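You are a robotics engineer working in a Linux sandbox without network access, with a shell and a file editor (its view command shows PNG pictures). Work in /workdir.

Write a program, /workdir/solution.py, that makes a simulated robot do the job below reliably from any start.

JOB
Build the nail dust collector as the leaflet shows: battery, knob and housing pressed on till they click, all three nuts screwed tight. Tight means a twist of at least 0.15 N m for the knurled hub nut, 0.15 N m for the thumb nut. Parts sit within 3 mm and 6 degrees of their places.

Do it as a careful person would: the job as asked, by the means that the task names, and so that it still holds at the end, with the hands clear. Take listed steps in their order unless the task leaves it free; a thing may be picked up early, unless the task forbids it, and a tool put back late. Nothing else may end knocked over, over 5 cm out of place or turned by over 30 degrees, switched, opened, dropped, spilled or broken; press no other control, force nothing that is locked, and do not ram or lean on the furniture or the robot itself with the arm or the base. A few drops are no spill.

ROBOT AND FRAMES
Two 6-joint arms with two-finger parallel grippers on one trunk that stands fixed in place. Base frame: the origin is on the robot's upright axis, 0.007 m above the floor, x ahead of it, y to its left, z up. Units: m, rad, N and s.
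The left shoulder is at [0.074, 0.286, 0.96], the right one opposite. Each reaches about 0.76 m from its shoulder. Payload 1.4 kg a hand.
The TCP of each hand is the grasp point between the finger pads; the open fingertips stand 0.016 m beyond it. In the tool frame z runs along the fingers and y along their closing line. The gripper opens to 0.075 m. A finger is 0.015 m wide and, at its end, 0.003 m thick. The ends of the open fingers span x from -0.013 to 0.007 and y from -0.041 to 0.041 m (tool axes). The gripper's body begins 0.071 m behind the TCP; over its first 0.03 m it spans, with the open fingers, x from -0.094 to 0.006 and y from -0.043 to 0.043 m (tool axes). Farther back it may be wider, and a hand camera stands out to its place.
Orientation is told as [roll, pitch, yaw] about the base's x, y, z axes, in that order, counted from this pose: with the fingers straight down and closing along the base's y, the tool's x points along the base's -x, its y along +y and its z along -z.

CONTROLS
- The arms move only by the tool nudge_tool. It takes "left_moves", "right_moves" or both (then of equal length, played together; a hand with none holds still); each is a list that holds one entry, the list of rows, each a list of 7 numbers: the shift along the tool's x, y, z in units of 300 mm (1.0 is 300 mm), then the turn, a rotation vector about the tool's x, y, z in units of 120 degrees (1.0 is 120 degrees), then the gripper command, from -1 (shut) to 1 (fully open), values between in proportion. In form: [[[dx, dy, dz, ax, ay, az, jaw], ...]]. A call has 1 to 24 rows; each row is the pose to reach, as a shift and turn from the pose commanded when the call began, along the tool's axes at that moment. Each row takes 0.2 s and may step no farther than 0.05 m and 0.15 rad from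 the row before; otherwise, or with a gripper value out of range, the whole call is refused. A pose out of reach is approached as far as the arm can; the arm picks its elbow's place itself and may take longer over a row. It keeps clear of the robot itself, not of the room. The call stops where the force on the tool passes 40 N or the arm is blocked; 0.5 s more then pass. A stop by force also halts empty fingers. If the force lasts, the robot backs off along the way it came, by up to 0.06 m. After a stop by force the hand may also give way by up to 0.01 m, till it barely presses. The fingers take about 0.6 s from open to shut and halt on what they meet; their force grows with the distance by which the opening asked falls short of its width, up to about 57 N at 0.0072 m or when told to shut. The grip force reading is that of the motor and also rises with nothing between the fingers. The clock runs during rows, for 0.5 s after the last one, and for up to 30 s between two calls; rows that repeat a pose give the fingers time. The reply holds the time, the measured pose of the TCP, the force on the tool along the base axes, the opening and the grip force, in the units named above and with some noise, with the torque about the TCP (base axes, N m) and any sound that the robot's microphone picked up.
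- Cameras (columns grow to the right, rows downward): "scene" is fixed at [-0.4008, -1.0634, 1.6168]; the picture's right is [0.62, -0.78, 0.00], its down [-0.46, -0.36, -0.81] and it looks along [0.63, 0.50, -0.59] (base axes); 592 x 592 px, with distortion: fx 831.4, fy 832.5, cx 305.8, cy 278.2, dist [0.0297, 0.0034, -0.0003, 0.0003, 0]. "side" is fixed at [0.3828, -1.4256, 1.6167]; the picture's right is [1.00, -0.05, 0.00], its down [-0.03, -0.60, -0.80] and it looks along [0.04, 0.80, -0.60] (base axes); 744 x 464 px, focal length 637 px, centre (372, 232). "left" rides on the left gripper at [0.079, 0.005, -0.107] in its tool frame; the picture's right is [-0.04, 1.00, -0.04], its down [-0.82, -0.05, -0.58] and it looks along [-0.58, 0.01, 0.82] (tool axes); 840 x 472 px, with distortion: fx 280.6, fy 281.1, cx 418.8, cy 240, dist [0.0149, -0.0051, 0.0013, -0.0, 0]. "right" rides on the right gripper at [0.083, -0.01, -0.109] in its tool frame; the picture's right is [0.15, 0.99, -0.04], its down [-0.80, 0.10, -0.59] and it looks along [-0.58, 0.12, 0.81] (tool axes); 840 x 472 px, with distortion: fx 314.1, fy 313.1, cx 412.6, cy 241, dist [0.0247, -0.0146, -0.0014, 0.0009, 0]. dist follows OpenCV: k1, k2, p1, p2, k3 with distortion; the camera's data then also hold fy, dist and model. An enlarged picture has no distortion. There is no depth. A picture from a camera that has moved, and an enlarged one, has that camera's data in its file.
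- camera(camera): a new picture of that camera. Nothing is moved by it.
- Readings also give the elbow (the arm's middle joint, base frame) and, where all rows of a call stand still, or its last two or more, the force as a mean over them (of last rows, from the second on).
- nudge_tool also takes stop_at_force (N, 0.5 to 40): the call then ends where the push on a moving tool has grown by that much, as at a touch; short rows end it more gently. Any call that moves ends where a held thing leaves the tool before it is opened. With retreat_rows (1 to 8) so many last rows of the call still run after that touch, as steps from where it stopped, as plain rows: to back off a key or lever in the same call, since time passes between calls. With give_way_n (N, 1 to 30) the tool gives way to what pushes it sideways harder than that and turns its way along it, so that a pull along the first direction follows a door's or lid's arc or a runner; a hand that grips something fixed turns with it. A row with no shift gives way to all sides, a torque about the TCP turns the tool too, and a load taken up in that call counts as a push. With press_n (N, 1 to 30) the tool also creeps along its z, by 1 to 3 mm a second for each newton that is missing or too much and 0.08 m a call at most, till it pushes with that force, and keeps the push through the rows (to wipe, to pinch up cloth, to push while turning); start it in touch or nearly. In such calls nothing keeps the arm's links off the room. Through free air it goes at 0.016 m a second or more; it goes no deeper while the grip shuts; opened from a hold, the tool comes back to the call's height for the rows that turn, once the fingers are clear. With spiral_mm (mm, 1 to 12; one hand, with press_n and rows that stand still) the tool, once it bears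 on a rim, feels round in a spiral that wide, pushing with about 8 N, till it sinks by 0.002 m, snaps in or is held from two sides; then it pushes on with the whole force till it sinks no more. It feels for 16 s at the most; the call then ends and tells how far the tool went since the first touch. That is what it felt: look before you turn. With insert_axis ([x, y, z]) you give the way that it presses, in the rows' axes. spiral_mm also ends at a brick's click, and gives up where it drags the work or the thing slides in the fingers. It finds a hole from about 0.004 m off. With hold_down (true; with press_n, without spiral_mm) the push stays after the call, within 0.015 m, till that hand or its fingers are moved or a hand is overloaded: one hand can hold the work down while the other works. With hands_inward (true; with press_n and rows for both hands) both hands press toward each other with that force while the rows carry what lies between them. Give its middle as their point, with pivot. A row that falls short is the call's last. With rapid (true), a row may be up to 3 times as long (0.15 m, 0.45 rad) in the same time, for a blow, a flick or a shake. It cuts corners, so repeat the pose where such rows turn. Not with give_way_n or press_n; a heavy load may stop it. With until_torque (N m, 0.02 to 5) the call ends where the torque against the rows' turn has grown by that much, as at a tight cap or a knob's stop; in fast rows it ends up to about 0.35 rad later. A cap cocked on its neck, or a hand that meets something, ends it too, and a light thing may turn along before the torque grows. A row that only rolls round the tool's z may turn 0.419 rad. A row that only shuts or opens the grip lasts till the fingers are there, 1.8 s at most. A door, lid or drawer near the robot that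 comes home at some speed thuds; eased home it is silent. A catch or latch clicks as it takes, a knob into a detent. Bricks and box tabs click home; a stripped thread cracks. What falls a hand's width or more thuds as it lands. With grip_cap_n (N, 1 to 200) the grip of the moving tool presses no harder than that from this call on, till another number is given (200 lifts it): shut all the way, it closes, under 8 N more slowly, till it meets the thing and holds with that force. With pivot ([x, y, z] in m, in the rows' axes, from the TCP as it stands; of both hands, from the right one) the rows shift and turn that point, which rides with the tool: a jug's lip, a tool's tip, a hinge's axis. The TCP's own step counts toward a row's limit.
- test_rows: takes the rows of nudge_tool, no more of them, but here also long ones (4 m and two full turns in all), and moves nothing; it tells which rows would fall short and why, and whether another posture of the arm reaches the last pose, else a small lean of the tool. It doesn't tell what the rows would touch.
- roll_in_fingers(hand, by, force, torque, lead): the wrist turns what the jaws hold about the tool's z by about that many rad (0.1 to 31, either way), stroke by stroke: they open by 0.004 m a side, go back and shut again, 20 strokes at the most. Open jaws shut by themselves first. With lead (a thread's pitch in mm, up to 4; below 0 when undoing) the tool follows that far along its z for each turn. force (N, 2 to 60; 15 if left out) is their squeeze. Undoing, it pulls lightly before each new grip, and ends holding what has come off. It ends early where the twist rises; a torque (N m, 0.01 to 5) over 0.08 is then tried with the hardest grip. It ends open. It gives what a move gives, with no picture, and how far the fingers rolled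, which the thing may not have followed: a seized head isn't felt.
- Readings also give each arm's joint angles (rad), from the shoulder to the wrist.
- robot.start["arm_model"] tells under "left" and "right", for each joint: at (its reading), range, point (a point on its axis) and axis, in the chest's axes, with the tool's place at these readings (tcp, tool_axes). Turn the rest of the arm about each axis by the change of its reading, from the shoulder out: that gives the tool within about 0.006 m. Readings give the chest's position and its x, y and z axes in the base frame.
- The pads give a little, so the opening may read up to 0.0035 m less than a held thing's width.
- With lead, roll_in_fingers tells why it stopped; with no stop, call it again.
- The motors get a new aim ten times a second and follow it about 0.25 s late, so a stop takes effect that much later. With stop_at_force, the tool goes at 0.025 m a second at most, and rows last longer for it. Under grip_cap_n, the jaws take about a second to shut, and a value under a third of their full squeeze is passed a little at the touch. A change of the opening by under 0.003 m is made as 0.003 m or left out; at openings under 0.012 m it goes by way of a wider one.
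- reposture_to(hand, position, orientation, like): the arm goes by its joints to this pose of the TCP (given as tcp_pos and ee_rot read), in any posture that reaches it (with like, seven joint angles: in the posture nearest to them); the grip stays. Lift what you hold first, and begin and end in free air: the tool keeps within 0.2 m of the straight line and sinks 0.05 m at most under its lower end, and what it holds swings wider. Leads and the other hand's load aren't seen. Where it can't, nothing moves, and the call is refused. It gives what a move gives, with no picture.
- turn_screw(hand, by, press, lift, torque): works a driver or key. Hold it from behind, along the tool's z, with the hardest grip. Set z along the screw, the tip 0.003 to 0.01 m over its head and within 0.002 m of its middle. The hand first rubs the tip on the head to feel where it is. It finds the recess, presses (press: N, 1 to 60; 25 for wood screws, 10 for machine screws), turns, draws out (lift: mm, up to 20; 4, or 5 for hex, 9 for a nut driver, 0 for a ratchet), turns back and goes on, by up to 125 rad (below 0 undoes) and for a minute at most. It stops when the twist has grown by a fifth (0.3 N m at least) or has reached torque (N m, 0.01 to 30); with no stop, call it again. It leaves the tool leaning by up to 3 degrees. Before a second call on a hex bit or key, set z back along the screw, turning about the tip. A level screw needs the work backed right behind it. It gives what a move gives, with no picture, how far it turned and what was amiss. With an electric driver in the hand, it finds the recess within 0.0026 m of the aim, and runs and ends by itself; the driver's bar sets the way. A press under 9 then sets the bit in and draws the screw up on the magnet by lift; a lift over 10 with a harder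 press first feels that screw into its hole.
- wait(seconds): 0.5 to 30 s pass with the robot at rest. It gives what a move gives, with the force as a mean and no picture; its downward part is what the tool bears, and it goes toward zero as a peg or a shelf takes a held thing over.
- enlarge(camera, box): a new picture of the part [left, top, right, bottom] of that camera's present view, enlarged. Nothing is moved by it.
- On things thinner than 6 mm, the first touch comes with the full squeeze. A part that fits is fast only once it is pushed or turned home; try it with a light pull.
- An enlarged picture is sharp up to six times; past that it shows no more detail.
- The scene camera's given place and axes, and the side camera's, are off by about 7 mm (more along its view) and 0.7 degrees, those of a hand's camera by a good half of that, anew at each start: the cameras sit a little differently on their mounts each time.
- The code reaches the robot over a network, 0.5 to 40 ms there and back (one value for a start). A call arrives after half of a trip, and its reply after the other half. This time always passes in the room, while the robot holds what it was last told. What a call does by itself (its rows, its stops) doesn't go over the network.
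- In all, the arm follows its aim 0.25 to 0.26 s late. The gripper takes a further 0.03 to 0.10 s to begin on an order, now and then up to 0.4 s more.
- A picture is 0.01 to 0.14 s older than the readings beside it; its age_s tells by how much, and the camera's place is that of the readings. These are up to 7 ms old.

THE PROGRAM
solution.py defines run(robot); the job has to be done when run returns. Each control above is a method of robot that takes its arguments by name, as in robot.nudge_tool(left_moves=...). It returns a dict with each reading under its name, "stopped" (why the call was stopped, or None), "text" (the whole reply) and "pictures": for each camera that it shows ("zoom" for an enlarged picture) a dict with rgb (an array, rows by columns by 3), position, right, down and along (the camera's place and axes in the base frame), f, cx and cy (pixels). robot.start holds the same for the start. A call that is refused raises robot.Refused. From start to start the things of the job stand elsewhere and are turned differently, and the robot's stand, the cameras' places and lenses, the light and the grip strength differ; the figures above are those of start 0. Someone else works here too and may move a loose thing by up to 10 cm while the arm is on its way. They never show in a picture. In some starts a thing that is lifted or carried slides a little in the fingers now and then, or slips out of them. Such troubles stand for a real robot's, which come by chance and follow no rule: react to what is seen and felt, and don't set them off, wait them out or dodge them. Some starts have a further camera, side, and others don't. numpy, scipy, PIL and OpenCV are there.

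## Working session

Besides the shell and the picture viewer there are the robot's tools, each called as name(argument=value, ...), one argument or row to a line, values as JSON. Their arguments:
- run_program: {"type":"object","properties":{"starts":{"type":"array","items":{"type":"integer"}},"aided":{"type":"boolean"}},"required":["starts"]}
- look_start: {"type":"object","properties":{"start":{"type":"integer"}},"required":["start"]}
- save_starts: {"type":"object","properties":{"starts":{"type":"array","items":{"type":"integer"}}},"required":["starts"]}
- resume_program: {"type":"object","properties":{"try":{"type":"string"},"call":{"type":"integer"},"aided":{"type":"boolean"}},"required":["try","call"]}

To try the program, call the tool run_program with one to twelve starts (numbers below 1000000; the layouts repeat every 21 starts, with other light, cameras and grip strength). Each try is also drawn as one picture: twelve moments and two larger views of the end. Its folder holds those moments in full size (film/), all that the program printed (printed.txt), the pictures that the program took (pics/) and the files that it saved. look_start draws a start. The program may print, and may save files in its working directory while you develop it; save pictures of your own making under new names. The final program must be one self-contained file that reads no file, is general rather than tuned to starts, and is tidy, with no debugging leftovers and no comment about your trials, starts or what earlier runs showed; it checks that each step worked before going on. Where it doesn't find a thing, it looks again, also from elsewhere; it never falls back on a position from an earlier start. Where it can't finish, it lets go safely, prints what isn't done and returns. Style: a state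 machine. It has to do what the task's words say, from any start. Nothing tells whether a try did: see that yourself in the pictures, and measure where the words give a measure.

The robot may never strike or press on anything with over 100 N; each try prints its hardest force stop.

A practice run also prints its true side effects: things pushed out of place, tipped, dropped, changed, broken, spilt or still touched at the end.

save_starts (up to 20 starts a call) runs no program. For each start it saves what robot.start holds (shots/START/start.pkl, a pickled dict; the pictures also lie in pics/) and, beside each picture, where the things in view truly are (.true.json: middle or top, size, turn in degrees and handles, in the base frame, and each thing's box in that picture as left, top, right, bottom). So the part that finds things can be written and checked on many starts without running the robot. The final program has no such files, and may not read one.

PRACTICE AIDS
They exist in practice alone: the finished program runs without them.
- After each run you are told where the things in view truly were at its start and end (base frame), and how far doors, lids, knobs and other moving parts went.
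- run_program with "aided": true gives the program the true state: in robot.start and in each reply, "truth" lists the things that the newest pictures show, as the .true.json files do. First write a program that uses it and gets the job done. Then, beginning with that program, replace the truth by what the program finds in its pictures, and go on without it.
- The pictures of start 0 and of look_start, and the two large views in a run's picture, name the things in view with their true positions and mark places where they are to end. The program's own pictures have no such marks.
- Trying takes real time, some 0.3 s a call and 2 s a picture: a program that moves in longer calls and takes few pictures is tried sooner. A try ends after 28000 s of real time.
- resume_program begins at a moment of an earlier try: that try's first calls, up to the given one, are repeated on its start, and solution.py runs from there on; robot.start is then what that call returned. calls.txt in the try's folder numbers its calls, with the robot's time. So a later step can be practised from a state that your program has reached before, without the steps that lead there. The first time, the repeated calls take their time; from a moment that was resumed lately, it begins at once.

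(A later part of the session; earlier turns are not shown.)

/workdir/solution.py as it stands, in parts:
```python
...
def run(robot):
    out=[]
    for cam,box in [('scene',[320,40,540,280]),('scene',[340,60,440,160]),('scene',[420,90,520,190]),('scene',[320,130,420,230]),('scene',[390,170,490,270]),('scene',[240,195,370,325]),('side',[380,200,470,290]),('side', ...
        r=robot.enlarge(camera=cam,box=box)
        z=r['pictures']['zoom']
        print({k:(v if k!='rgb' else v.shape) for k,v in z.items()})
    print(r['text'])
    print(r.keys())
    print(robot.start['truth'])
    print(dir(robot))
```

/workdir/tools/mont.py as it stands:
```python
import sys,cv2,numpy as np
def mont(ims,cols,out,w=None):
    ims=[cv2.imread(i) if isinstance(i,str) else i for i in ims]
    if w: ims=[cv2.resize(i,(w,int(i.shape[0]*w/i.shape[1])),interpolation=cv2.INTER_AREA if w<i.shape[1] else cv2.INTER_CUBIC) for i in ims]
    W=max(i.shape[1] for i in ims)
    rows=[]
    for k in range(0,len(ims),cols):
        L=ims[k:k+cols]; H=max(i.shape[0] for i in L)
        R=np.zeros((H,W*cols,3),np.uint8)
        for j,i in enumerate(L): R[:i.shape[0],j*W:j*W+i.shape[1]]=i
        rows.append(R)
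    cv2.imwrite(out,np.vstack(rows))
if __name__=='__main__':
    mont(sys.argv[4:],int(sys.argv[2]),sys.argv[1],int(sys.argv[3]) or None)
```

View /workdir/pics/a.png

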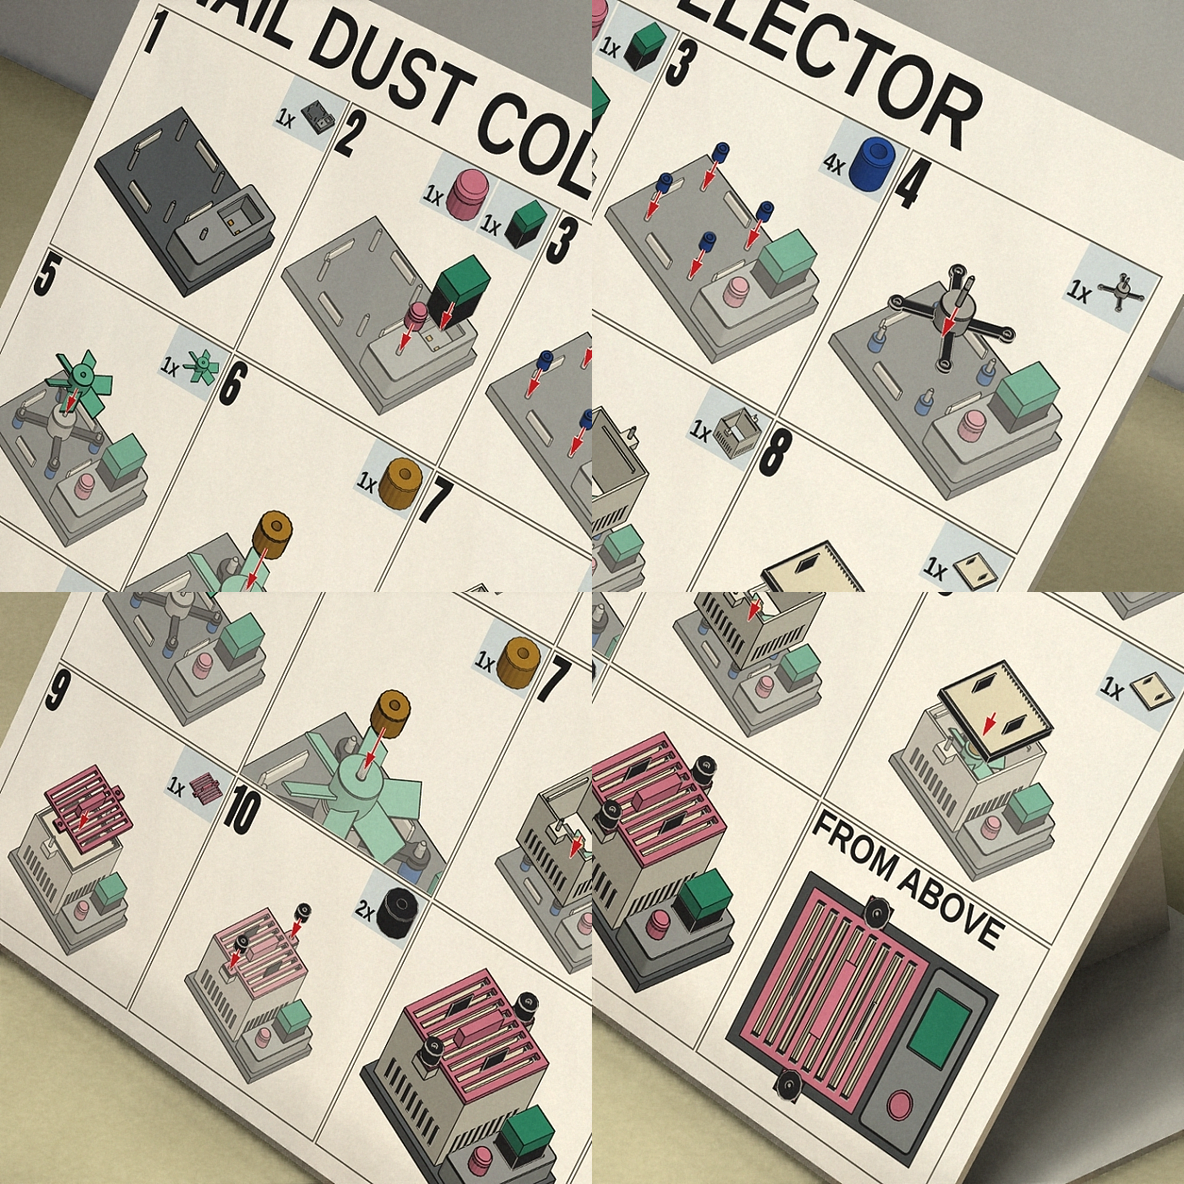

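View /workdir/pics/b.png

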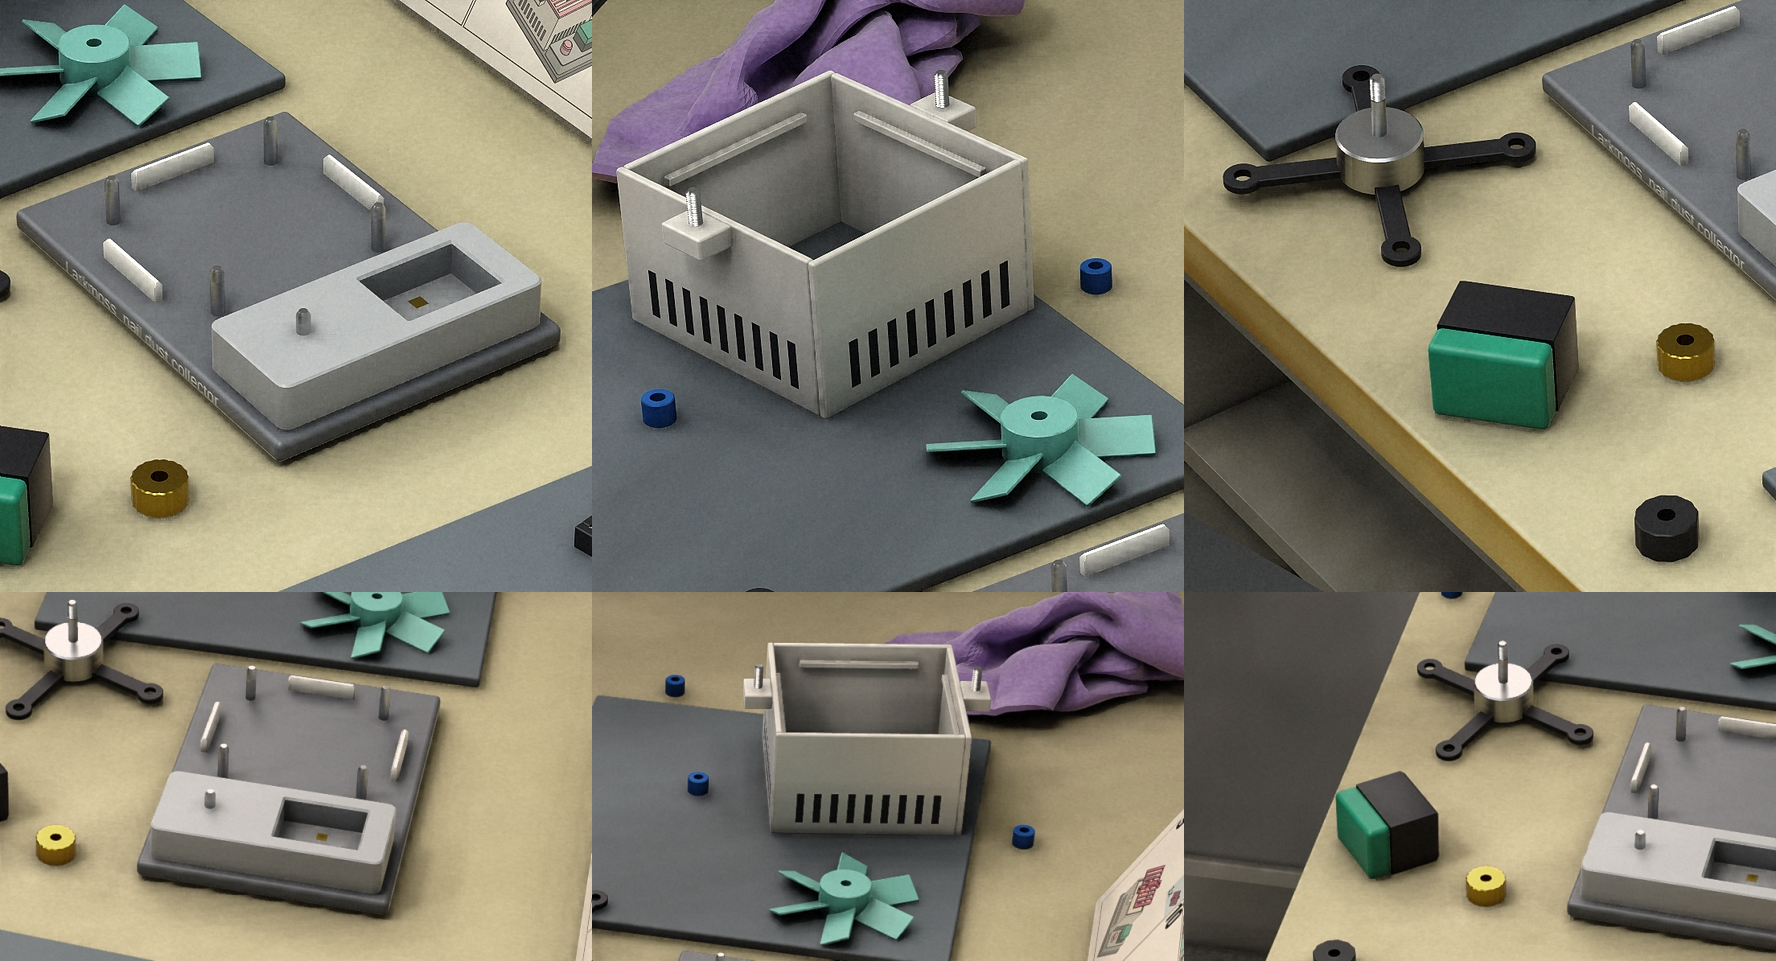

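```bash
cd /workdir; cat > tools/truth.py <<'E'
import json,glob
def things(s):
    T={}
    for f in glob.glob(f'/workdir/shots/{s}/pics/*.true.json'):
        for t in json.load(open(f))['things']:
            T[(t['name'],tuple(t['centre']))]=t
    return list(T.values())
E
python3 - <<'E'
import sys; sys.path.insert(0,'tools')
from truth import *
import numpy as np,collections
D=collections.defaultdict(list)
for s in range(21):
    for t in things(s): D[t['name']].append((s,t))
for n,L in D.items():
    print(n,len(L), set(k for s,t in L for k in t))
    if n in('collector chassis','battery pack','fan housing'):
        for s,t in L: print('  ',s,t['centre'],t['size'],t['yaw'],t['tilt'],t['foot_top_z'])
    else:
        c=np.array([t['centre'] for s,t in L]); z=np.array([t['size'] for s,t in L])
        dl=np.hypot(c[:,0]-.06,c[:,1]-.3); dr=np.hypot(c[:,0]-.06,c[:,1]+.3)
        print('  ',c.min(0),c.max(0),z.min(0),z.max(0),'dR',dr.min().round(2),dr.max().round(2),'dmin max',np.minimum(dl,dr).max().round(2))
        print('   tilt',[(s,t['tilt']) for s,t in L if t['tilt']]); 
        if len(L)<25: print('   yaw',[int(t['yaw']) for s,t in L])
E
```

```text
collector chassis 21 {'size', 'box', 'centre', 'tilt', 'name', 'yaw', 'foot_top_z'}
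   0 [0.565, -0.288, 0.754] [0.193, 0.135, 0.042] -107.0 0 [0.733, 0.776]
   1 [0.595, -0.165, 0.769] [0.191, 0.134, 0.042] -85.0 0 [0.748, 0.79]
   2 [0.498, -0.21, 0.764] [0.19, 0.133, 0.042] -99.0 0 [0.743, 0.785]
   3 [0.487, -0.101, 0.761] [0.189, 0.132, 0.042] -106.0 0 [0.74, 0.782]
   4 [0.467, -0.175, 0.754] [0.185, 0.13, 0.041] -81.0 0 [0.734, 0.775]
   5 [0.502, -0.073, 0.767] [0.191, 0.134, 0.042] -97.0 0 [0.746, 0.789]
   6 [0.532, -0.125, 0.77] [0.186, 0.13, 0.041] -98.0 0 [0.75, 0.791]
   7 [0.562, -0.171, 0.757] [0.185, 0.13, 0.041] -90.0 0 [0.737, 0.778]
   8 [0.458, -0.297, 0.767] [0.203, 0.142, 0.045] -100.0 0 [0.745, 0.789]
   9 [0.535, -0.074, 0.76] [0.186, 0.13, 0.041] -88.0 0 [0.739, 0.78]
   10 [0.561, -0.099, 0.769] [0.19, 0.133, 0.042] -79.0 0 [0.748, 0.79]
   11 [0.573, -0.085, 0.758] [0.198, 0.138, 0.044] -83.0 0 [0.736, 0.78]
   12 [0.506, -0.332, 0.764] [0.198, 0.138, 0.043] -105.0 0 [0.742, 0.786]
   13 [0.508, -0.253, 0.755] [0.205, 0.144, 0.045] -107.0 0 [0.732, 0.778]
   14 [0.577, -0.194, 0.769] [0.203, 0.142, 0.045] -98.0 0 [0.747, 0.791]
   15 [0.5, 0.011, 0.755] [0.194, 0.136, 0.043] -85.0 0 [0.734, 0.777]
   16 [0.495, -0.274, 0.76] [0.197, 0.138, 0.043] -93.0 0 [0.738, 0.781]
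   17 [0.528, -0.163, 0.766] [0.19, 0.133, 0.042] -99.0 0 [0.746, 0.787]
   18 [0.609, -0.087, 0.755] [0.192, 0.134, 0.042] -97.0 0 [0.734, 0.776]
   19 [0.507, -0.207, 0.752] [0.188, 0.132, 0.041] -93.0 0 [0.731, 0.772]
   20 [0.535, -0.209, 0.764] [0.201, 0.141, 0.044] -85.0 0 [0.742, 0.786]
fan damper 84 {'size', 'box', 'centre', 'tilt', 'name', 'yaw', 'foot_top_z'}
   [ 0.268 -0.277  0.736] [0.756 0.407 0.762] [0.013 0.013 0.01 ] [0.014 0.014 0.011] dR 0.3 0.83 dmin max 0.74
   tilt [(3, 90), (14, 90)]
fan motor 21 {'size', 'box', 'centre', 'tilt', 'name', 'yaw', 'foot_top_z'}
   [ 0.305 -0.293  0.753] [0.525 0.207 0.779] [0.089 0.089 0.044] [0.099 0.099 0.048] dR 0.28 0.63 dmin max 0.54
   tilt [(0, 5), (8, 6), (14, 5)]
   yaw [7, -13, -180, 79, -120, -138, -22, 51, -111, -21, 92, 72, -68, -114, -17, 108, -6, -121, -44, -179, -30]
impeller 21 {'size', 'box', 'centre', 'tilt', 'name', 'yaw', 'foot_top_z'}
   [ 0.347 -0.322  0.747] [0.665 0.174 0.766] [0.087 0.084 0.017] [0.096 0.093 0.018] dR 0.29 0.71 dmin max 0.67
   tilt [(16, 1)]
   yaw [14, 70, 90, -161, 10, -43, -129, -120, -126, -135, -131, -117, 152, 140, -130, -44, -97, 117, -138, 89, -63]
pleated filter 21 {'size', 'box', 'centre', 'tilt', 'name', 'yaw', 'foot_top_z'}
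   [ 0.326 -0.539  0.751] [ 0.671 -0.073  0.769] [0.106 0.106 0.024] [0.118 0.118 0.027] dR 0.35 0.61 dmin max 0.61
   tilt []
   yaw [84, 91, 74, -102, 6, 149, 145, 78, -17, 95, 41, 112, -118, 92, -18, 35, 96, -77, 82, 169, 12]
top grille 21 {'size', 'box', 'centre', 'tilt', 'name', 'yaw', 'foot_top_z'}
   [ 0.455 -0.703  0.747] [ 0.717 -0.322  0.766] [0.115 0.148 0.017] [0.127 0.164 0.018] dR 0.45 0.68 dmin max 0.68
   tilt [(10, 5)]
   yaw [137, 12, -144, -65, -70, 44, 111, 81, 168, -112, -7, -113, -53, 58, 54, -163, -12, 5, -46, -172, 21]
battery pack 21 {'size', 'box', 'centre', 'tilt', 'name', 'yaw', 'foot_top_z'}
   0 [0.378, -0.294, 0.75] [0.033, 0.044, 0.042] 25.0 90 [0.733, 0.766]
   1 [0.415, -0.33, 0.77] [0.032, 0.044, 0.042] -173.0 94 [0.748, 0.792]
   2 [0.238, -0.509, 0.764] [0.032, 0.044, 0.042] 169.0 77 [0.743, 0.786]
   3 [0.214, -0.383, 0.763] [0.032, 0.044, 0.042] 168.0 89 [0.74, 0.786]
   4 [0.439, -0.394, 0.758] [0.031, 0.043, 0.041] -72.0 90 [0.742, 0.774]
   5 [0.347, -0.451, 0.771] [0.033, 0.044, 0.042] -127.0 90 [0.755, 0.787]
   6 [0.373, -0.342, 0.773] [0.032, 0.043, 0.041] 171.0 90 [0.757, 0.789]
   7 [0.411, -0.061, 0.757] [0.032, 0.043, 0.041] -112.0 103 [0.737, 0.777]
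   8 [0.274, -0.438, 0.77] [0.035, 0.047, 0.045] 77.0 90 [0.753, 0.787]
   9 [0.432, -0.236, 0.755] [0.032, 0.043, 0.041] -10.0 90 [0.739, 0.771]
   10 [0.429, -0.287, 0.772] [0.032, 0.044, 0.042] 20.0 90 [0.756, 0.788]
   11 [0.434, -0.274, 0.761] [0.034, 0.045, 0.044] -158.0 90 [0.744, 0.778]
   12 [0.338, -0.439, 0.767] [0.034, 0.045, 0.043] 86.0 90 [0.75, 0.784]
   13 [0.37, -0.449, 0.758] [0.035, 0.047, 0.045] -41.0 90 [0.741, 0.776]
   14 [0.42, -0.322, 0.772] [0.035, 0.047, 0.045] -143.0 90 [0.754, 0.789]
   15 [0.379, -0.02, 0.751] [0.033, 0.045, 0.043] -165.0 90 [0.734, 0.767]
   16 [0.396, -0.458, 0.763] [0.034, 0.045, 0.043] 155.0 90 [0.746, 0.779]
   17 [0.416, -0.429, 0.769] [0.032, 0.044, 0.042] 95.0 90 [0.753, 0.785]
   18 [0.415, -0.275, 0.756] [0.033, 0.044, 0.042] 180.0 83 [0.734, 0.778]
   19 [0.39, -0.432, 0.755] [0.032, 0.043, 0.041] 84.0 90 [0.739, 0.771]
   20 [0.337, -0.339, 0.767] [0.034, 0.046, 0.044] 158.0 90 [0.75, 0.784]
speed knob 21 {'size', 'box', 'centre', 'tilt', 'name', 'yaw', 'foot_top_z'}
   [ 0.281 -0.753  0.739] [0.734 0.018 0.763] [0.02  0.02  0.015] [0.023 0.023 0.016] dR 0.26 0.67 dmin max 0.67
   tilt []
   yaw [180, -150, 59, 81, -3, -123, -21, 106, 100, 24, 129, 124, 86, -56, -107, -120, -9, -93, -177, -74, -105]
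knurled hub nut 21 {'size', 'box', 'centre', 'tilt', 'name', 'yaw', 'foot_top_z'}
   [ 0.225 -0.67   0.737] [ 0.625 -0.071  0.762] [0.02  0.02  0.011] [0.023 0.023 0.012] dR 0.26 0.61 dmin max 0.61
   tilt []
   yaw [-26, -157, -159, -177, 122, -79, 179, 60, -25, 51, -62, -4, -58, -141, 73, 9, 34, 151, -156, 118, 81]
fan housing 21 {'size', 'box', 'centre', 'tilt', 'name', 'yaw', 'foot_top_z'}
   0 [0.661, 0.008, 0.784] [0.12, 0.154, 0.087] 86.0 0 [0.741, 0.827]
   1 [0.567, 0.185, 0.8] [0.118, 0.153, 0.086] -80.0 0 [0.757, 0.842]
   2 [0.588, 0.146, 0.794] [0.118, 0.152, 0.085] -100.0 0 [0.751, 0.837]
   3 [0.579, 0.219, 0.791] [0.117, 0.151, 0.085] 32.0 0 [0.749, 0.834]
   4 [0.508, 0.148, 0.784] [0.115, 0.148, 0.083] 25.0 0 [0.742, 0.826]
   5 [0.536, 0.255, 0.798] [0.119, 0.153, 0.086] -172.0 0 [0.755, 0.841]
   6 [0.684, 0.187, 0.799] [0.115, 0.149, 0.084] -161.0 0 [0.757, 0.841]
   7 [0.555, 0.186, 0.787] [0.115, 0.148, 0.083] -29.0 0 [0.745, 0.828]
   8 [0.558, 0.064, 0.799] [0.126, 0.162, 0.091] 77.0 0 [0.753, 0.844]
   9 [0.617, 0.244, 0.789] [0.115, 0.149, 0.084] -165.0 0 [0.748, 0.831]
   10 [0.506, 0.247, 0.798] [0.118, 0.152, 0.085] 88.0 0 [0.756, 0.841]
   11 [0.551, 0.25, 0.789] [0.123, 0.158, 0.089] 30.0 0 [0.744, 0.833]
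   12 [0.561, 0.004, 0.795] [0.122, 0.158, 0.089] -126.0 0 [0.75, 0.839]
   13 [0.6, 0.081, 0.787] [0.127, 0.164, 0.092] 77.0 0 [0.741, 0.833]
   14 [0.678, 0.133, 0.8] [0.126, 0.162, 0.091] -90.0 0 [0.754, 0.846]
   15 [0.509, 0.329, 0.785] [0.12, 0.155, 0.087] -77.0 0 [0.742, 0.829]
   16 [0.627, 0.037, 0.79] [0.122, 0.158, 0.089] -128.0 0 [0.746, 0.835]
   17 [0.63, 0.157, 0.796] [0.118, 0.152, 0.085] 102.0 0 [0.753, 0.838]
   18 [0.566, 0.243, 0.785] [0.119, 0.154, 0.086] 102.0 0 [0.742, 0.829]
   19 [0.532, 0.109, 0.781] [0.117, 0.151, 0.085] -176.0 0 [0.739, 0.823]
   20 [0.718, 0.104, 0.795] [0.125, 0.161, 0.091] -95.0 0 [0.75, 0.84]
thumb nut 42 {'size', 'box', 'centre', 'tilt', 'name', 'yaw', 'foot_top_z'}
   [ 0.214 -0.736  0.737] [ 0.659 -0.172  0.763] [0.021 0.021 0.012] [0.024 0.024 0.013] dR 0.23 0.63 dmin max 0.63
   tilt [(10, 37)]
fan board 12 {'size', 'box', 'centre', 'tilt', 'name', 'yaw', 'foot_top_z'}
   [ 0.408 -0.03   0.735] [0.592 0.275 0.753] [0.269 0.269 0.007] [0.312 0.312 0.009] dR 0.51 0.7 dmin max 0.6
   tilt []
   yaw [-106, -84, -100, -82, -96, -98, -93, -75, -80, -90, -95, -94]
filter board 9 {'size', 'box', 'centre', 'tilt', 'name', 'yaw', 'foot_top_z'}
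   [ 0.366 -0.586  0.737] [ 0.568 -0.346  0.75 ] [0.276 0.276 0.008] [0.313 0.313 0.009] dR 0.4 0.51 dmin max 0.51
   tilt []
   yaw [-101, -96, -108, -108, -89, -96, -90, -90, -95]
```

```bash
cd /workdir; python3 - <<'E'
import sys; sys.path.insert(0,'tools')
from truth import *
from mont import mont
import numpy as np,cv2,pickle
ims=[]
col={'collector chassis':(90,90,90),'fan damper':(255,0,0),'fan motor':(0,0,0),'impeller':(150,200,0),'pleated filter':(0,120,160),'top grille':(180,100,255),'battery pack':(0,160,0),'speed knob':(200,0,255),'knurled hub nut':(0,180,220),'fan housing':(160,160,160),'thumb nut':(0,0,0)}
for s in range(21):
    im=np.full((260,420,3),255,np.uint8)
    P=lambda x,y:(int((0.4-y)*320),int((0.85-x)*320))
    for sy in(.3,-.3):
        cv2.circle(im,P(.06,sy),int(.6*320),(220,220,220)); cv2.circle(im,P(.06,sy),3,(0,0,0),-1)
    for t in things(s):
        a=np.radians(t['yaw']);R=np.array([[np.cos(a),-np.sin(a)],[np.sin(a),np.cos(a)]])
        pts=[P(*(np.array(t['centre'][:2])+R@(np.array(t['size'][:2])*k/2))) for k in[(1,1),(1,-1),(-1,-1),(-1,1)]]
        cv2.polylines(im,[np.array(pts)],True,col.get(t['name'],(230,210,200)),1,cv2.LINE_AA)
    cv2.putText(im,str(s),(5,20),0,.7,(0,0,0)); cv2.rectangle(im,(0,0),(419,259),(0,0,0))
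    ims.append(im)
    d=pickle.load(open(f'shots/{s}/start.pkl','rb'))
    print(s,{k:(v['position'].round(2).tolist(),v['f'],v['rgb'].shape[:2]) if k in('scene','side') else (v['f'],v['rgb'].shape[:2]) for k,v in d['pictures'].items()})
mont(ims,4,'pics/a.png')
E
```

```text
0 {'scene': ([-0.4, -1.06, 1.62], 831.4, (592, 592)), 'right': (314.1, (472, 840)), 'left': (280.6, (472, 840)), 'side': ([0.38, -1.43, 1.62], 637.2, (464, 744))}
1 {'scene': ([0.41, -0.84, 1.62], 497.5, (592, 592)), 'right': (253.1, (472, 840)), 'left': (282.0, (472, 840)), 'side': ([0.36, -1.37, 2.15], 637.4, (464, 744))}
2 {'scene': ([0.71, -1.26, 1.66], 771.8, (592, 592)), 'right': (314.4, (472, 840)), 'left': (307.4, (472, 840)), 'side': ([0.42, 0.35, 1.7], 582.9, (464, 744))}
3 {'scene': ([0.62, -0.97, 1.88], 715.0, (592, 592)), 'right': (302.7, (472, 840)), 'left': (271.5, (472, 840)), 'side': ([-0.05, -0.96, 1.16], 573.3, (464, 744))}
4 {'scene': ([0.36, -0.97, 1.5], 562.6, (592, 592)), 'right': (252.2, (472, 840)), 'left': (282.3, (472, 840)), 'side': ([0.98, -0.48, 1.61], 519.8, (464, 744))}
5 {'scene': ([0.56, -0.8, 1.54], 536.5, (592, 592)), 'right': (324.1, (472, 840)), 'left': (266.6, (472, 840)), 'side': ([0.15, -0.03, 1.86], 637.4, (464, 744))}
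6 {'scene': ([0.55, -0.83, 1.64], 645.2, (592, 592)), 'right': (267.0, (472, 840)), 'left': (284.4, (472, 840)), 'side': ([0.11, 0.34, 1.74], 637.4, (464, 744))}
7 {'scene': ([0.39, 0.51, 1.61], 602.4, (592, 592)), 'right': (297.0, (472, 840)), 'left': (296.8, (472, 840)), 'side': ([-0.48, -1.2, 1.97], 637.4, (464, 744))}
8 {'scene': ([0.64, -1.33, 2.23], 831.4, (592, 592)), 'right': (244.7, (472, 840)), 'left': (270.3, (472, 840)), 'side': ([-0.57, -0.92, 2.23], 637.4, (464, 744))}
9 {'scene': ([0.65, -0.82, 1.96], 736.9, (592, 592)), 'right': (306.5, (472, 840)), 'left': (257.1, (472, 840)), 'side': ([0.1, -0.69, 1.56], 508.3, (464, 744))}
10 {'scene': ([0.13, -0.71, 1.64], 557.4, (592, 592)), 'right': (299.2, (472, 840)), 'left': (292.1, (472, 840)), 'side': ([0.88, -0.71, 1.58], 432.0, (464, 744))}
11 {'scene': ([0.45, -0.95, 1.46], 651.6, (592, 592)), 'right': (275.7, (472, 840)), 'left': (301.1, (472, 840)), 'side': ([1.01, 0.08, 1.69], 597.5, (464, 744))}
12 {'scene': ([-0.36, -1.06, 1.68], 783.2, (592, 592)), 'right': (275.7, (472, 840)), 'left': (297.2, (472, 840)), 'side': ([0.42, -1.7, 1.91], 637.4, (464, 744))}
13 {'scene': ([0.15, 0.44, 1.66], 651.5, (592, 592)), 'right': (303.8, (472, 840)), 'left': (279.2, (472, 840)), 'side': ([-0.2, -0.78, 1.4], 608.0, (464, 744))}
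14 {'scene': ([0.7, -0.85, 1.65], 571.4, (592, 592)), 'right': (283.9, (472, 840)), 'left': (272.9, (472, 840)), 'side': ([0.14, 0.46, 1.59], 634.7, (464, 744))}
15 {'scene': ([0.05, -0.72, 1.94], 798.9, (592, 592)), 'right': (301.8, (472, 840)), 'left': (303.5, (472, 840)), 'side': ([0.96, -0.07, 1.66], 585.5, (464, 744))}
16 {'scene': ([0.45, 0.39, 1.63], 605.0, (592, 592)), 'right': (295.2, (472, 840)), 'left': (340.1, (472, 840)), 'side': ([-0.21, -1.39, 2.01], 637.4, (464, 744))}
17 {'scene': ([0.11, -0.82, 1.58], 526.4, (592, 592)), 'right': (256.9, (472, 840)), 'left': (297.5, (472, 840)), 'side': ([1.01, 0.31, 1.58], 540.4, (464, 744))}
18 {'scene': ([0.97, -1.1, 1.58], 798.9, (592, 592)), 'right': (280.4, (472, 840)), 'left': (315.5, (472, 840)), 'side': ([0.02, -1.32, 2.02], 637.4, (464, 744))}
19 {'scene': ([1.01, -0.67, 1.53], 552.3, (592, 592)), 'right': (290.8, (472, 840)), 'left': (312.2, (472, 840)), 'side': ([0.21, -0.27, 1.86], 637.4, (464, 744))}
20 {'scene': ([-0.03, -0.82, 1.52], 697.1, (592, 592)), 'right': (320.3, (472, 840)), 'left': (242.8, (472, 840)), 'side': ([0.11, 0.38, 1.75], 565.3, (464, 744))}
```

View /workdir/pics/a.png

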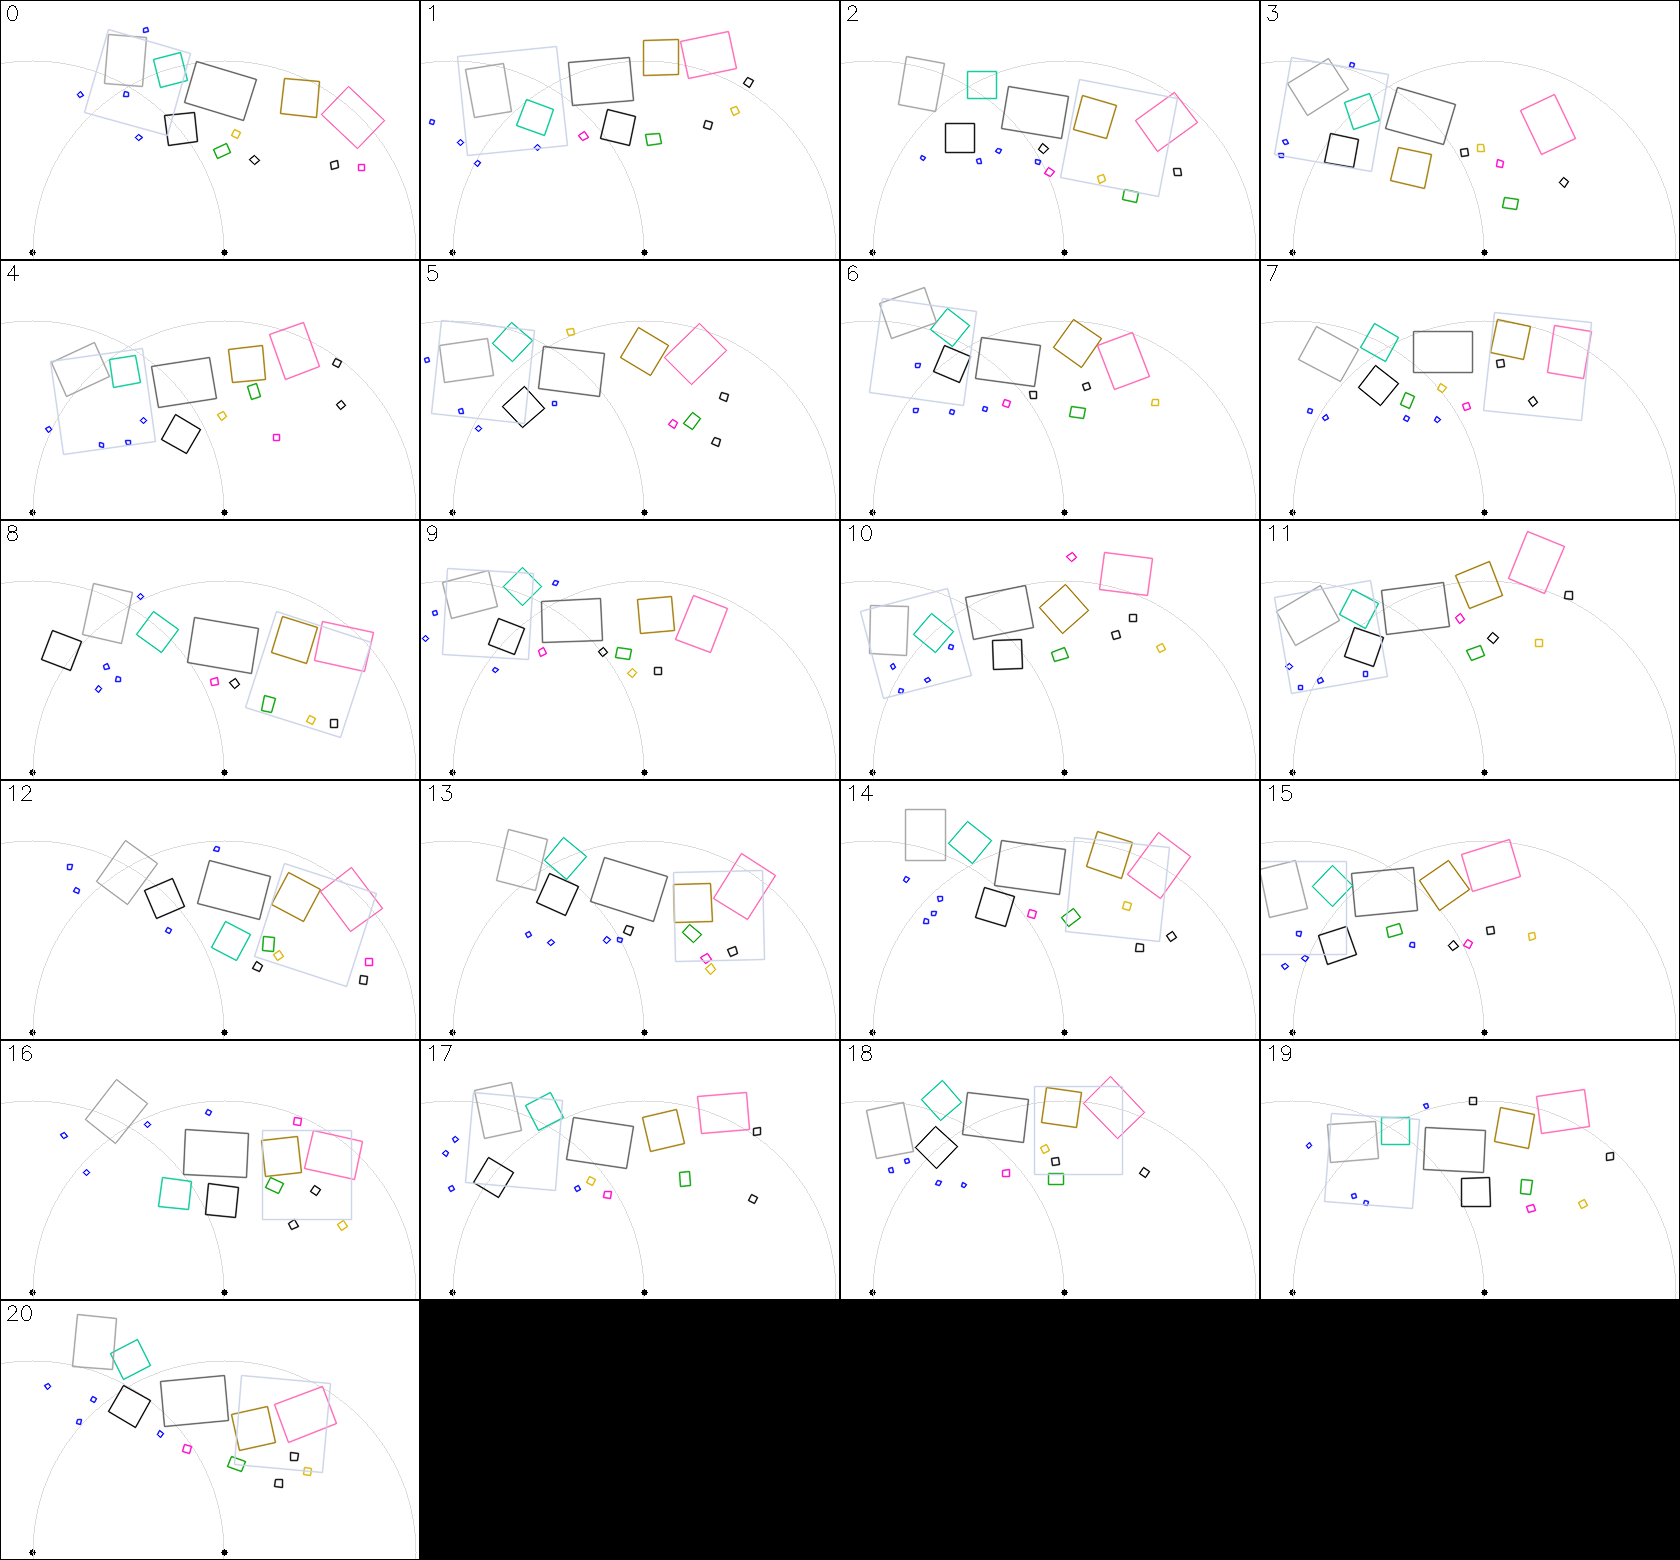

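save_starts(
  starts=[21,42,24,31,1008],
)

```text
shots/21: start.pkl, pics/000_scene.true.json, pics/000_right.true.json, pics/000_left.true.json, pics/000_side.true.json
shots/42: start.pkl, pics/000_scene.true.json, pics/000_right.true.json, pics/000_left.true.json, pics/000_side.true.json
shots/24: start.pkl, pics/000_scene.true.json, pics/000_right.true.json, pics/000_left.true.json, pics/000_side.true.json
shots/31: start.pkl, pics/000_scene.true.json, pics/000_right.true.json, pics/000_left.true.json, pics/000_side.true.json
shots/1008: start.pkl, pics/000_scene.true.json, pics/000_right.true.json, pics/000_left.true.json, pics/000_side.true.json
```

```bash
cd /workdir; python3 - <<'E'
import sys; sys.path.insert(0,'tools')
from truth import *
import numpy as np,pickle
for s in (0,21,42,1008,3,24):
    print(s,[(t['name'][-6:],t['centre'],t['yaw'],t['tilt']) for t in things(s) if t['name'] in('collector chassis','battery pack','fan damper')][:7], things(s)[0]['size'])
    d=pickle.load(open(f'shots/{s}/start.pkl','rb'))
    print('   ',d['right_tcp_pos'],d['left_tcp_pos'],{k:(v['position'].round(2).tolist(),v['f']) for k,v in d['pictures'].items()})
for s in range(21):
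    out=[]
    for t in things(s):
        if 'board' in t['name']: continue
        c=t['centre']; dl=np.hypot(c[0]-.06,c[1]-.3); dr=np.hypot(c[0]-.06,c[1]+.3)
        if min(dl,dr)>.58 or 'chassis' in t['name']: out.append(f"{t['name'].split()[-1]} L{dl:.2f} R{dr:.2f}")
    print(s,'; '.join(out))
E
```

```text
0 [('hassis', [0.565, -0.288, 0.754], -107.0, 0), ('damper', [0.756, -0.055, 0.739], -82.0, 0), ('damper', [0.556, 0.006, 0.746], -6.0, 0), ('damper', [0.554, 0.149, 0.739], -147.0, 0), ('damper', [0.421, -0.034, 0.739], -46.0, 0), ('y pack', [0.378, -0.294, 0.75], 25.0, 90)] [0.193, 0.135, 0.042]
    [0.2811, -0.1788, 1.0277] [0.2714, 0.0336, 0.9827] {'scene': ([-0.4, -1.06, 1.62], 831.4), 'right': ([0.2, -0.19, 1.14], 314.1), 'left': ([0.19, 0.04, 1.09], 280.6), 'side': ([0.38, -1.43, 1.62], 637.2)}
21 [('hassis', [0.565, -0.288, 0.754], -107.0, 0), ('damper', [0.756, -0.055, 0.739], -82.0, 0), ('damper', [0.556, 0.006, 0.746], -6.0, 0), ('damper', [0.554, 0.148, 0.739], -147.0, 0), ('damper', [0.421, -0.034, 0.739], -46.0, 0), ('y pack', [0.378, -0.294, 0.75], 25.0, 90)] [0.193, 0.135, 0.042]
    [0.2609, -0.5855, 0.9556] [0.2692, 0.0494, 0.9558] {'scene': ([0.47, 0.35, 1.64], 638.1), 'right': ([0.17, -0.6, 1.06], 292.6), 'left': ([0.19, 0.06, 1.06], 273.3), 'side': ([0.81, -0.73, 1.71], 476.5)}
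42 [('hassis', [0.565, -0.288, 0.754], -107.0, 0), ('damper', [0.756, -0.055, 0.739], -82.0, 0), ('damper', [0.556, 0.006, 0.746], -6.0, 0), ('damper', [0.554, 0.148, 0.739], -147.0, 0), ('damper', [0.421, -0.034, 0.739], -46.0, 0), ('y pack', [0.378, -0.294, 0.75], 25.0, 90)] [0.193, 0.135, 0.042]
    [0.213, -0.5113, 0.9802] [0.2682, 0.0511, 0.9922] {'scene': ([0.42, 0.33, 1.66], 630.9), 'right': ([0.13, -0.52, 1.09], 324.8), 'left': ([0.19, 0.06, 1.1], 308.6), 'side': ([0.88, -0.74, 1.66], 499.7)}
1008 [('hassis', [0.565, -0.288, 0.754], -107.0, 0), ('damper', [0.756, -0.055, 0.739], -82.0, 0), ('damper', [0.556, 0.006, 0.746], -6.0, 0), ('damper', [0.554, 0.148, 0.739], -147.0, 0), ('damper', [0.421, -0.034, 0.739], -46.0, 0), ('y pack', [0.378, -0.294, 0.75], 25.0, 90)] [0.193, 0.135, 0.042]
    [0.3295, -0.216, 0.9835] [0.2676, 0.0518, 1.0063] {'scene': ([-0.0, -1.02, 1.41], 654.5), 'right': ([0.24, -0.22, 1.09], 249.3), 'left': ([0.19, 0.06, 1.11], 314.0), 'side': ([0.64, -1.12, 1.41], 480.2)}
3 [('hassis', [0.487, -0.101, 0.761], -106.0, 0), ('damper', [0.406, 0.32, 0.754], 113.0, 0), ('damper', [0.646, 0.112, 0.746], 78.0, 90), ('damper', [0.426, 0.407, 0.745], -28.0, 0), ('damper', [0.365, 0.334, 0.754], -177.0, 0), ('y pack', [0.214, -0.383, 0.763], 168.0, 89)] [0.189, 0.132, 0.042]
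    [0.2997, -0.147, 0.9627] [0.3154, 0.1099, 0.9936] {'scene': ([0.62, -0.97, 1.88], 715.0), 'right': ([0.22, -0.15, 1.06], 302.7), 'left': ([0.23, 0.12, 1.1], 271.5), 'side': ([-0.05, -0.96, 1.16], 573.3)}
24 [('hassis', [0.487, -0.101, 0.761], -106.0, 0), ('damper', [0.406, 0.32, 0.754], 113.0, 0), ('damper', [0.646, 0.112, 0.746], 78.0, 90), ('damper', [0.426, 0.407, 0.745], -28.0, 0), ('damper', [0.365, 0.334, 0.754], -177.0, 0), ('y pack', [0.214, -0.383, 0.763], 168.0, 89)] [0.189, 0.132, 0.042]
    [0.3124, -0.1166, 0.9627] [0.3517, 0.1803, 0.9624] {'scene': ([0.47, -1.18, 1.67], 769.7), 'right': ([0.24, -0.12, 1.06], 292.1), 'left': ([0.27, 0.19, 1.07], 319.5), 'side': ([-0.36, -0.96, 1.66], 637.4)}
0 chassis L0.78 R0.51; damper L0.78 R0.74; impeller L0.72 R0.60; grille L1.09 R0.58; housing L0.67 R0.68
1 chassis L0.71 R0.55; filter L0.89 R0.61; grille L1.01 R0.65; nut L1.07 R0.63
2 chassis L0.67 R0.45; impeller L0.63 R0.58
3 chassis L0.59 R0.47; damper L0.62 R0.72
4 chassis L0.63 R0.43; nut L1.06 R0.59
5 chassis L0.58 R0.50; nut L0.68 R0.61
6 chassis L0.64 R0.50; impeller L0.63 R0.68; housing L0.63 R0.79
7 chassis L0.69 R0.52; impeller L0.60 R0.62
8 chassis L0.72 R0.40; damper L0.65 R0.61
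9 chassis L0.60 R0.53; damper L0.68 R0.65; impeller L0.62 R0.70
10 chassis L0.64 R0.54; grille L1.01 R0.65; knob L0.92 R0.67
11 chassis L0.64 R0.56; filter L0.83 R0.59; grille L1.01 R0.68; nut L1.03 R0.62
12 chassis L0.77 R0.45; housing L0.58 R0.59
13 chassis L0.71 R0.45; impeller L0.65 R0.60; housing L0.58 R0.66
14 chassis L0.72 R0.53; impeller L0.67 R0.66; grille L1.04 R0.60; housing L0.64 R0.75
15 chassis L0.53 R0.54
16 chassis L0.72 R0.44; knob L0.99 R0.58; housing L0.63 R0.66
17 chassis L0.66 R0.49; impeller L0.64 R0.65; grille L1.02 R0.61; housing L0.59 R0.73; nut L1.08 R0.62
18 chassis L0.67 R0.59; impeller L0.64 R0.71; grille L0.95 R0.60
19 chassis L0.68 R0.46; damper L0.72 R0.61; grille L1.02 R0.62; nut L0.82 R0.60
20 chassis L0.70 R0.48; impeller L0.68 R0.67; housing L0.69 R0.77
```

```bash
cd /workdir; cat > solution.py <<'E'
import pickle,time,os,numpy as np
from scipy.spatial.transform import Rotation as Rot
R0=np.diag([-1.,1,-1])
def rd(r,h): return np.array(r[h+'_tcp_pos']),Rot.from_euler('xyz',r[h+'_ee_rot']).as_matrix()@R0
def run(robot):
    print(os.getcwd(),os.path.exists('/workdir/shots'),os.cpu_count())
    h='right'
    S={}
    S['p'],S['R']=rd(robot.start,h)
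    log=[]
    def go(p,R,jaw=1,n=None,hold=0,**k):
        p=np.array(p)
        d=S['R'].T@(p-S['p']); w=Rot.from_matrix(S['R'].T@R).as_rotvec()
        n=n or int(max(np.linalg.norm(d)/.045,np.linalg.norm(w)/.14))+1
        rows=[[*(d*t/.3),*(w*t/np.radians(120)),jaw] for t in np.linspace(0,1,n+1)[1:]]
        rows+=rows[-1:]*hold
        t0=time.time()
        r=robot.nudge_tool(**{h+'_moves':[np.array(rows).tolist()]},**k)
        S['p'],S['R']=p,R
        pm,Rm=rd(r,h)
        print(n,'real %.2f'%(time.time()-t0),r['time'],r['stopped'],list(r['pictures']),((pm-p)*1e3).round(1),np.degrees(Rot.from_matrix(Rm@R.T).as_rotvec()).round(2),r[h+'_contact_force'],r[h+'_ft_torque'],r[h+'_joint angles'])
        return r
    def ori(yaw,tilt): return Rot.from_euler('yz',[-tilt,yaw],degrees=True).as_matrix()@R0
    def pic():
        t0=time.time();r=robot.camera(camera=h);print('cam %.2f'%(time.time()-t0));return r
    r=go([.4,-.28,.92],ori(0,0)); print(r['text']); print(r.keys())
    r=pic(); print(r['text'],r.keys())
    go([.52,-.27,.85],ori(0,0));pic()
    go([.55,-.27,.81],ori(0,0));pic()
    go([.55,-.27,.81],ori(0,0),-.6);pic()
    t0=time.time();r=robot.enlarge(camera=h,box=[280,150,560,310]);print('zoom',time.time()-t0)
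    for i in range(8): go([.55,-.27+.001*(i+1),.81],ori(0,0),-.6)
    for i in range(8): go([.55,-.262-.001*(i+1),.81],ori(0,0),-.6)
    for i in range(8): go([.55,-.27,.81+.002*(i+1)],ori(0,0),-.6)
    go([.57,-.27,.81],ori(0,25),-1);pic()
    go([.57,-.27,.81],ori(30,25),0);pic()
    t0=time.time();r=robot.wait(seconds=10);print('wait',time.time()-t0,r['text'])
    print(robot.test_rows(right_moves=[[[-1,0,0,0,0,0,0]]]))
E
```

```text
(no output)
```

run_program(
  starts=[0],
)

```text
start 0: the program ran to its end; ended at 36 s after 39 calls; force stops 0; side effects: none; picture: runs/006_start0/film.png
truly, at the start (base frame, m): collector chassis middle [0.565, -0.288, 0.754], turned -107.0 degrees; fan damper middle [0.756, -0.055, 0.739], turned -82.0 degrees; fan damper middle [0.556, 0.006, 0.746], turned -6.0 degrees; fan damper middle [0.554, 0.149, 0.739], turned -147.0 degrees; fan damper middle [0.421, -0.034, 0.739], turned -46.0 degrees; fan motor middle [0.448, -0.166, 0.76], turned 7.0 degrees; impeller middle [0.632, -0.132, 0.749], turned 14.0 degrees; pleated filter middle [0.545, -0.539, 0.753], turned 84.0 degrees; top grille middle [0.482, -0.703, 0.749], turned 137.0 degrees; battery pack middle [0.378, -0.294, 0.75], turned 25.0 degrees; speed knob middle [0.327, -0.73, 0.741], turned 180.0 degrees; knurled hub nut middle [0.431, -0.337, 0.739], turned -26.0 degrees; fan housing middle [0.661, 0.008, 0.784], turned 86.0 degrees; thumb nut middle [0.334, -0.645, 0.747], turned -168.0 degrees; thumb nut middle [0.35, -0.396, 0.739], turned 42.0 degrees; fan board middle [0.592, -0.03, 0.737], turned -106.0 degrees
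truly, at the end (base frame, m): collector chassis middle [0.619, -0.365, 0.754], turned -101.0 degrees; fan damper middle [0.756, -0.055, 0.739], turned -82.0 degrees; fan damper middle [0.556, 0.006, 0.746], turned -6.0 degrees; fan damper middle [0.554, 0.149, 0.739], turned -147.0 degrees; fan damper middle [0.421, -0.034, 0.739], turned -46.0 degrees; fan motor middle [0.448, -0.166, 0.76], turned 7.0 degrees; impeller middle [0.632, -0.132, 0.749], turned 14.0 degrees; pleated filter middle [0.545, -0.539, 0.753], turned 84.0 degrees; top grille middle [0.482, -0.703, 0.749], turned 137.0 degrees; battery pack middle [0.378, -0.294, 0.75], turned 25.0 degrees; speed knob middle [0.327, -0.73, 0.741], turned 180.0 degrees; knurled hub nut middle [0.431, -0.337, 0.739], turned -26.0 degrees; fan housing middle [0.661, 0.008, 0.784], turned 86.0 degrees; thumb nut middle [0.334, -0.645, 0.747], turned -168.0 degrees; thumb nut middle [0.35, -0.396, 0.739], turned 42.0 degrees; fan board middle [0.592, -0.03, 0.737], turned -106.0 degrees
0.   -0.17] [-1.0, 0.5, 0.6] [-0.03, -0.05, 0.01] [0.058, 1.372, 0.0, 0.26, 1.511, 1.571, 0.061]
1 real 0.56 19.0 None [] [-5.5  0.4  7.2] [ 0.23 -0.92  0.  ] [-0.3, -1.1, 0.5] [0.0, -0.03, -0.01] [0.056, 1.361, 0.0, 0.255, 1.51, 1.569, 0.058]
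1 real 0.52 19.7 None [] [-6.7 -0.1  6.7] [ 0.23 -0.69  0.  ] [-0.4, 0.1, 1.4] [0.01, -0.02, 0.0] [0.056, 1.361, 0.0, 0.25, 1.52, 1.569, 0.058]
1 real 0.48 20.5 None [] [-7.7 -0.3  6.9] [ 0.23 -0.57  0.  ] [-1.1, 0.0, 1.1] [0.03, -0.04, 0.0] [0.056, 1.358, 0.0, 0.246, 1.527, 1.569, 0.058]
1 real 0.76 21.2 None [] [-8.1  0.1  6.9] [ 0.   -0.52  0.  ] [-0.8, -0.9, 0.7] [0.0, -0.04, 0.03] [0.058, 1.356, 0.0, 0.241, 1.534, 1.571, 0.056]
1 real 0.51 21.9 None [] [-8.5 -0.1  4.4] [ 0.  -0.4  0. ] [0.6, 0.2, -0.6] [-0.02, -0.01, 0.02] [0.058, 1.358, 0.0, 0.241, 1.536, 1.571, 0.056]
1 real 0.57 22.7 None [] [-11.2  -0.1   1.7] [0.   0.29 0.  ] [0.0, 0.2, -1.6] [0.01, 0.06, -0.04] [0.056, 1.36, 0.0, 0.243, 1.546, 1.571, 0.056]
4 real 1.03 24.0 None [] [-7.9  0.1  3.5] [ 0.26 -0.1  -0.05] [3.9, -0.5, 0.0] [-0.05, 0.04, 0.0] [0.063, 0.791, 0.0, 1.412, 0.503, 1.592, 0.059]
cam 0.69
4 real 0.96 25.4 None [] [-8.9 -0.2  4.2] [-0.   -0.31  0.01] [-2.5, 1.0, 0.1] [-0.03, 0.02, -0.01] [0.031, 0.805, 0.0, 1.379, 0.564, 1.37, -0.452]
cam 0.73
wait 6.655924558639526 time: 35.9
left_tcp_pos: [0.2714, 0.0335, 0.9827]
left_ee_rot: [-0.002, -0.004, -0.002]
left_contact_force: [0.2, -0.5, 0.3]
left_mean force: [-0.03, -0.14, -0.04]
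left_ft_torque: [0.03, 0.0, -0.02]
left_gripper_width: 0.0749
left_grip_force: 0.0
left_joint angles: [0.808, 0.377, 0.0, 1.365, 1.398, 1.573, 0.805]
left_elbow: [0.1409, 0.2149, 1.2059]
right_tcp_pos: [0.5611, -0.2703, 0.8143]
right_ee_rot: [-0.003, -0.442, 0.523]
right_contact_force: [-2.0, 0.4, -0.4]
right_mean force: [-2.23, 0.14, 0.12]
right_ft_torque: [0.0, -0.01, -0.03]
right_gripper_width: 0.0382
right_grip_force: 0.0
right_joint angles: [0.031, 0.805, 0.0, 1.379, 0.562, 1.37, -0.452]
right_elbow: [0.2699, -0.2928, 1.143]
chest position: [-0.0001, 0.0, 0.96]
chest axes: [[1.0, 0.0, 0.0], [0.0, 1.0, 0.0], [0.0, 0.0, 1.0]]
{'stopped': None, 'text': "right hand would fall short: row 1 (row 1: the arm can't take that pose from this posture; short by 0.207 m and 0.0 rad; no clear posture reaches the last pose from here)", 'right hand would fall short': "row 1 (row 1: the arm can't take that pose from this posture; short by 0.207 m and 0.0 rad; no clear posture reaches the last pose from here)", 'pictures': {}}
```

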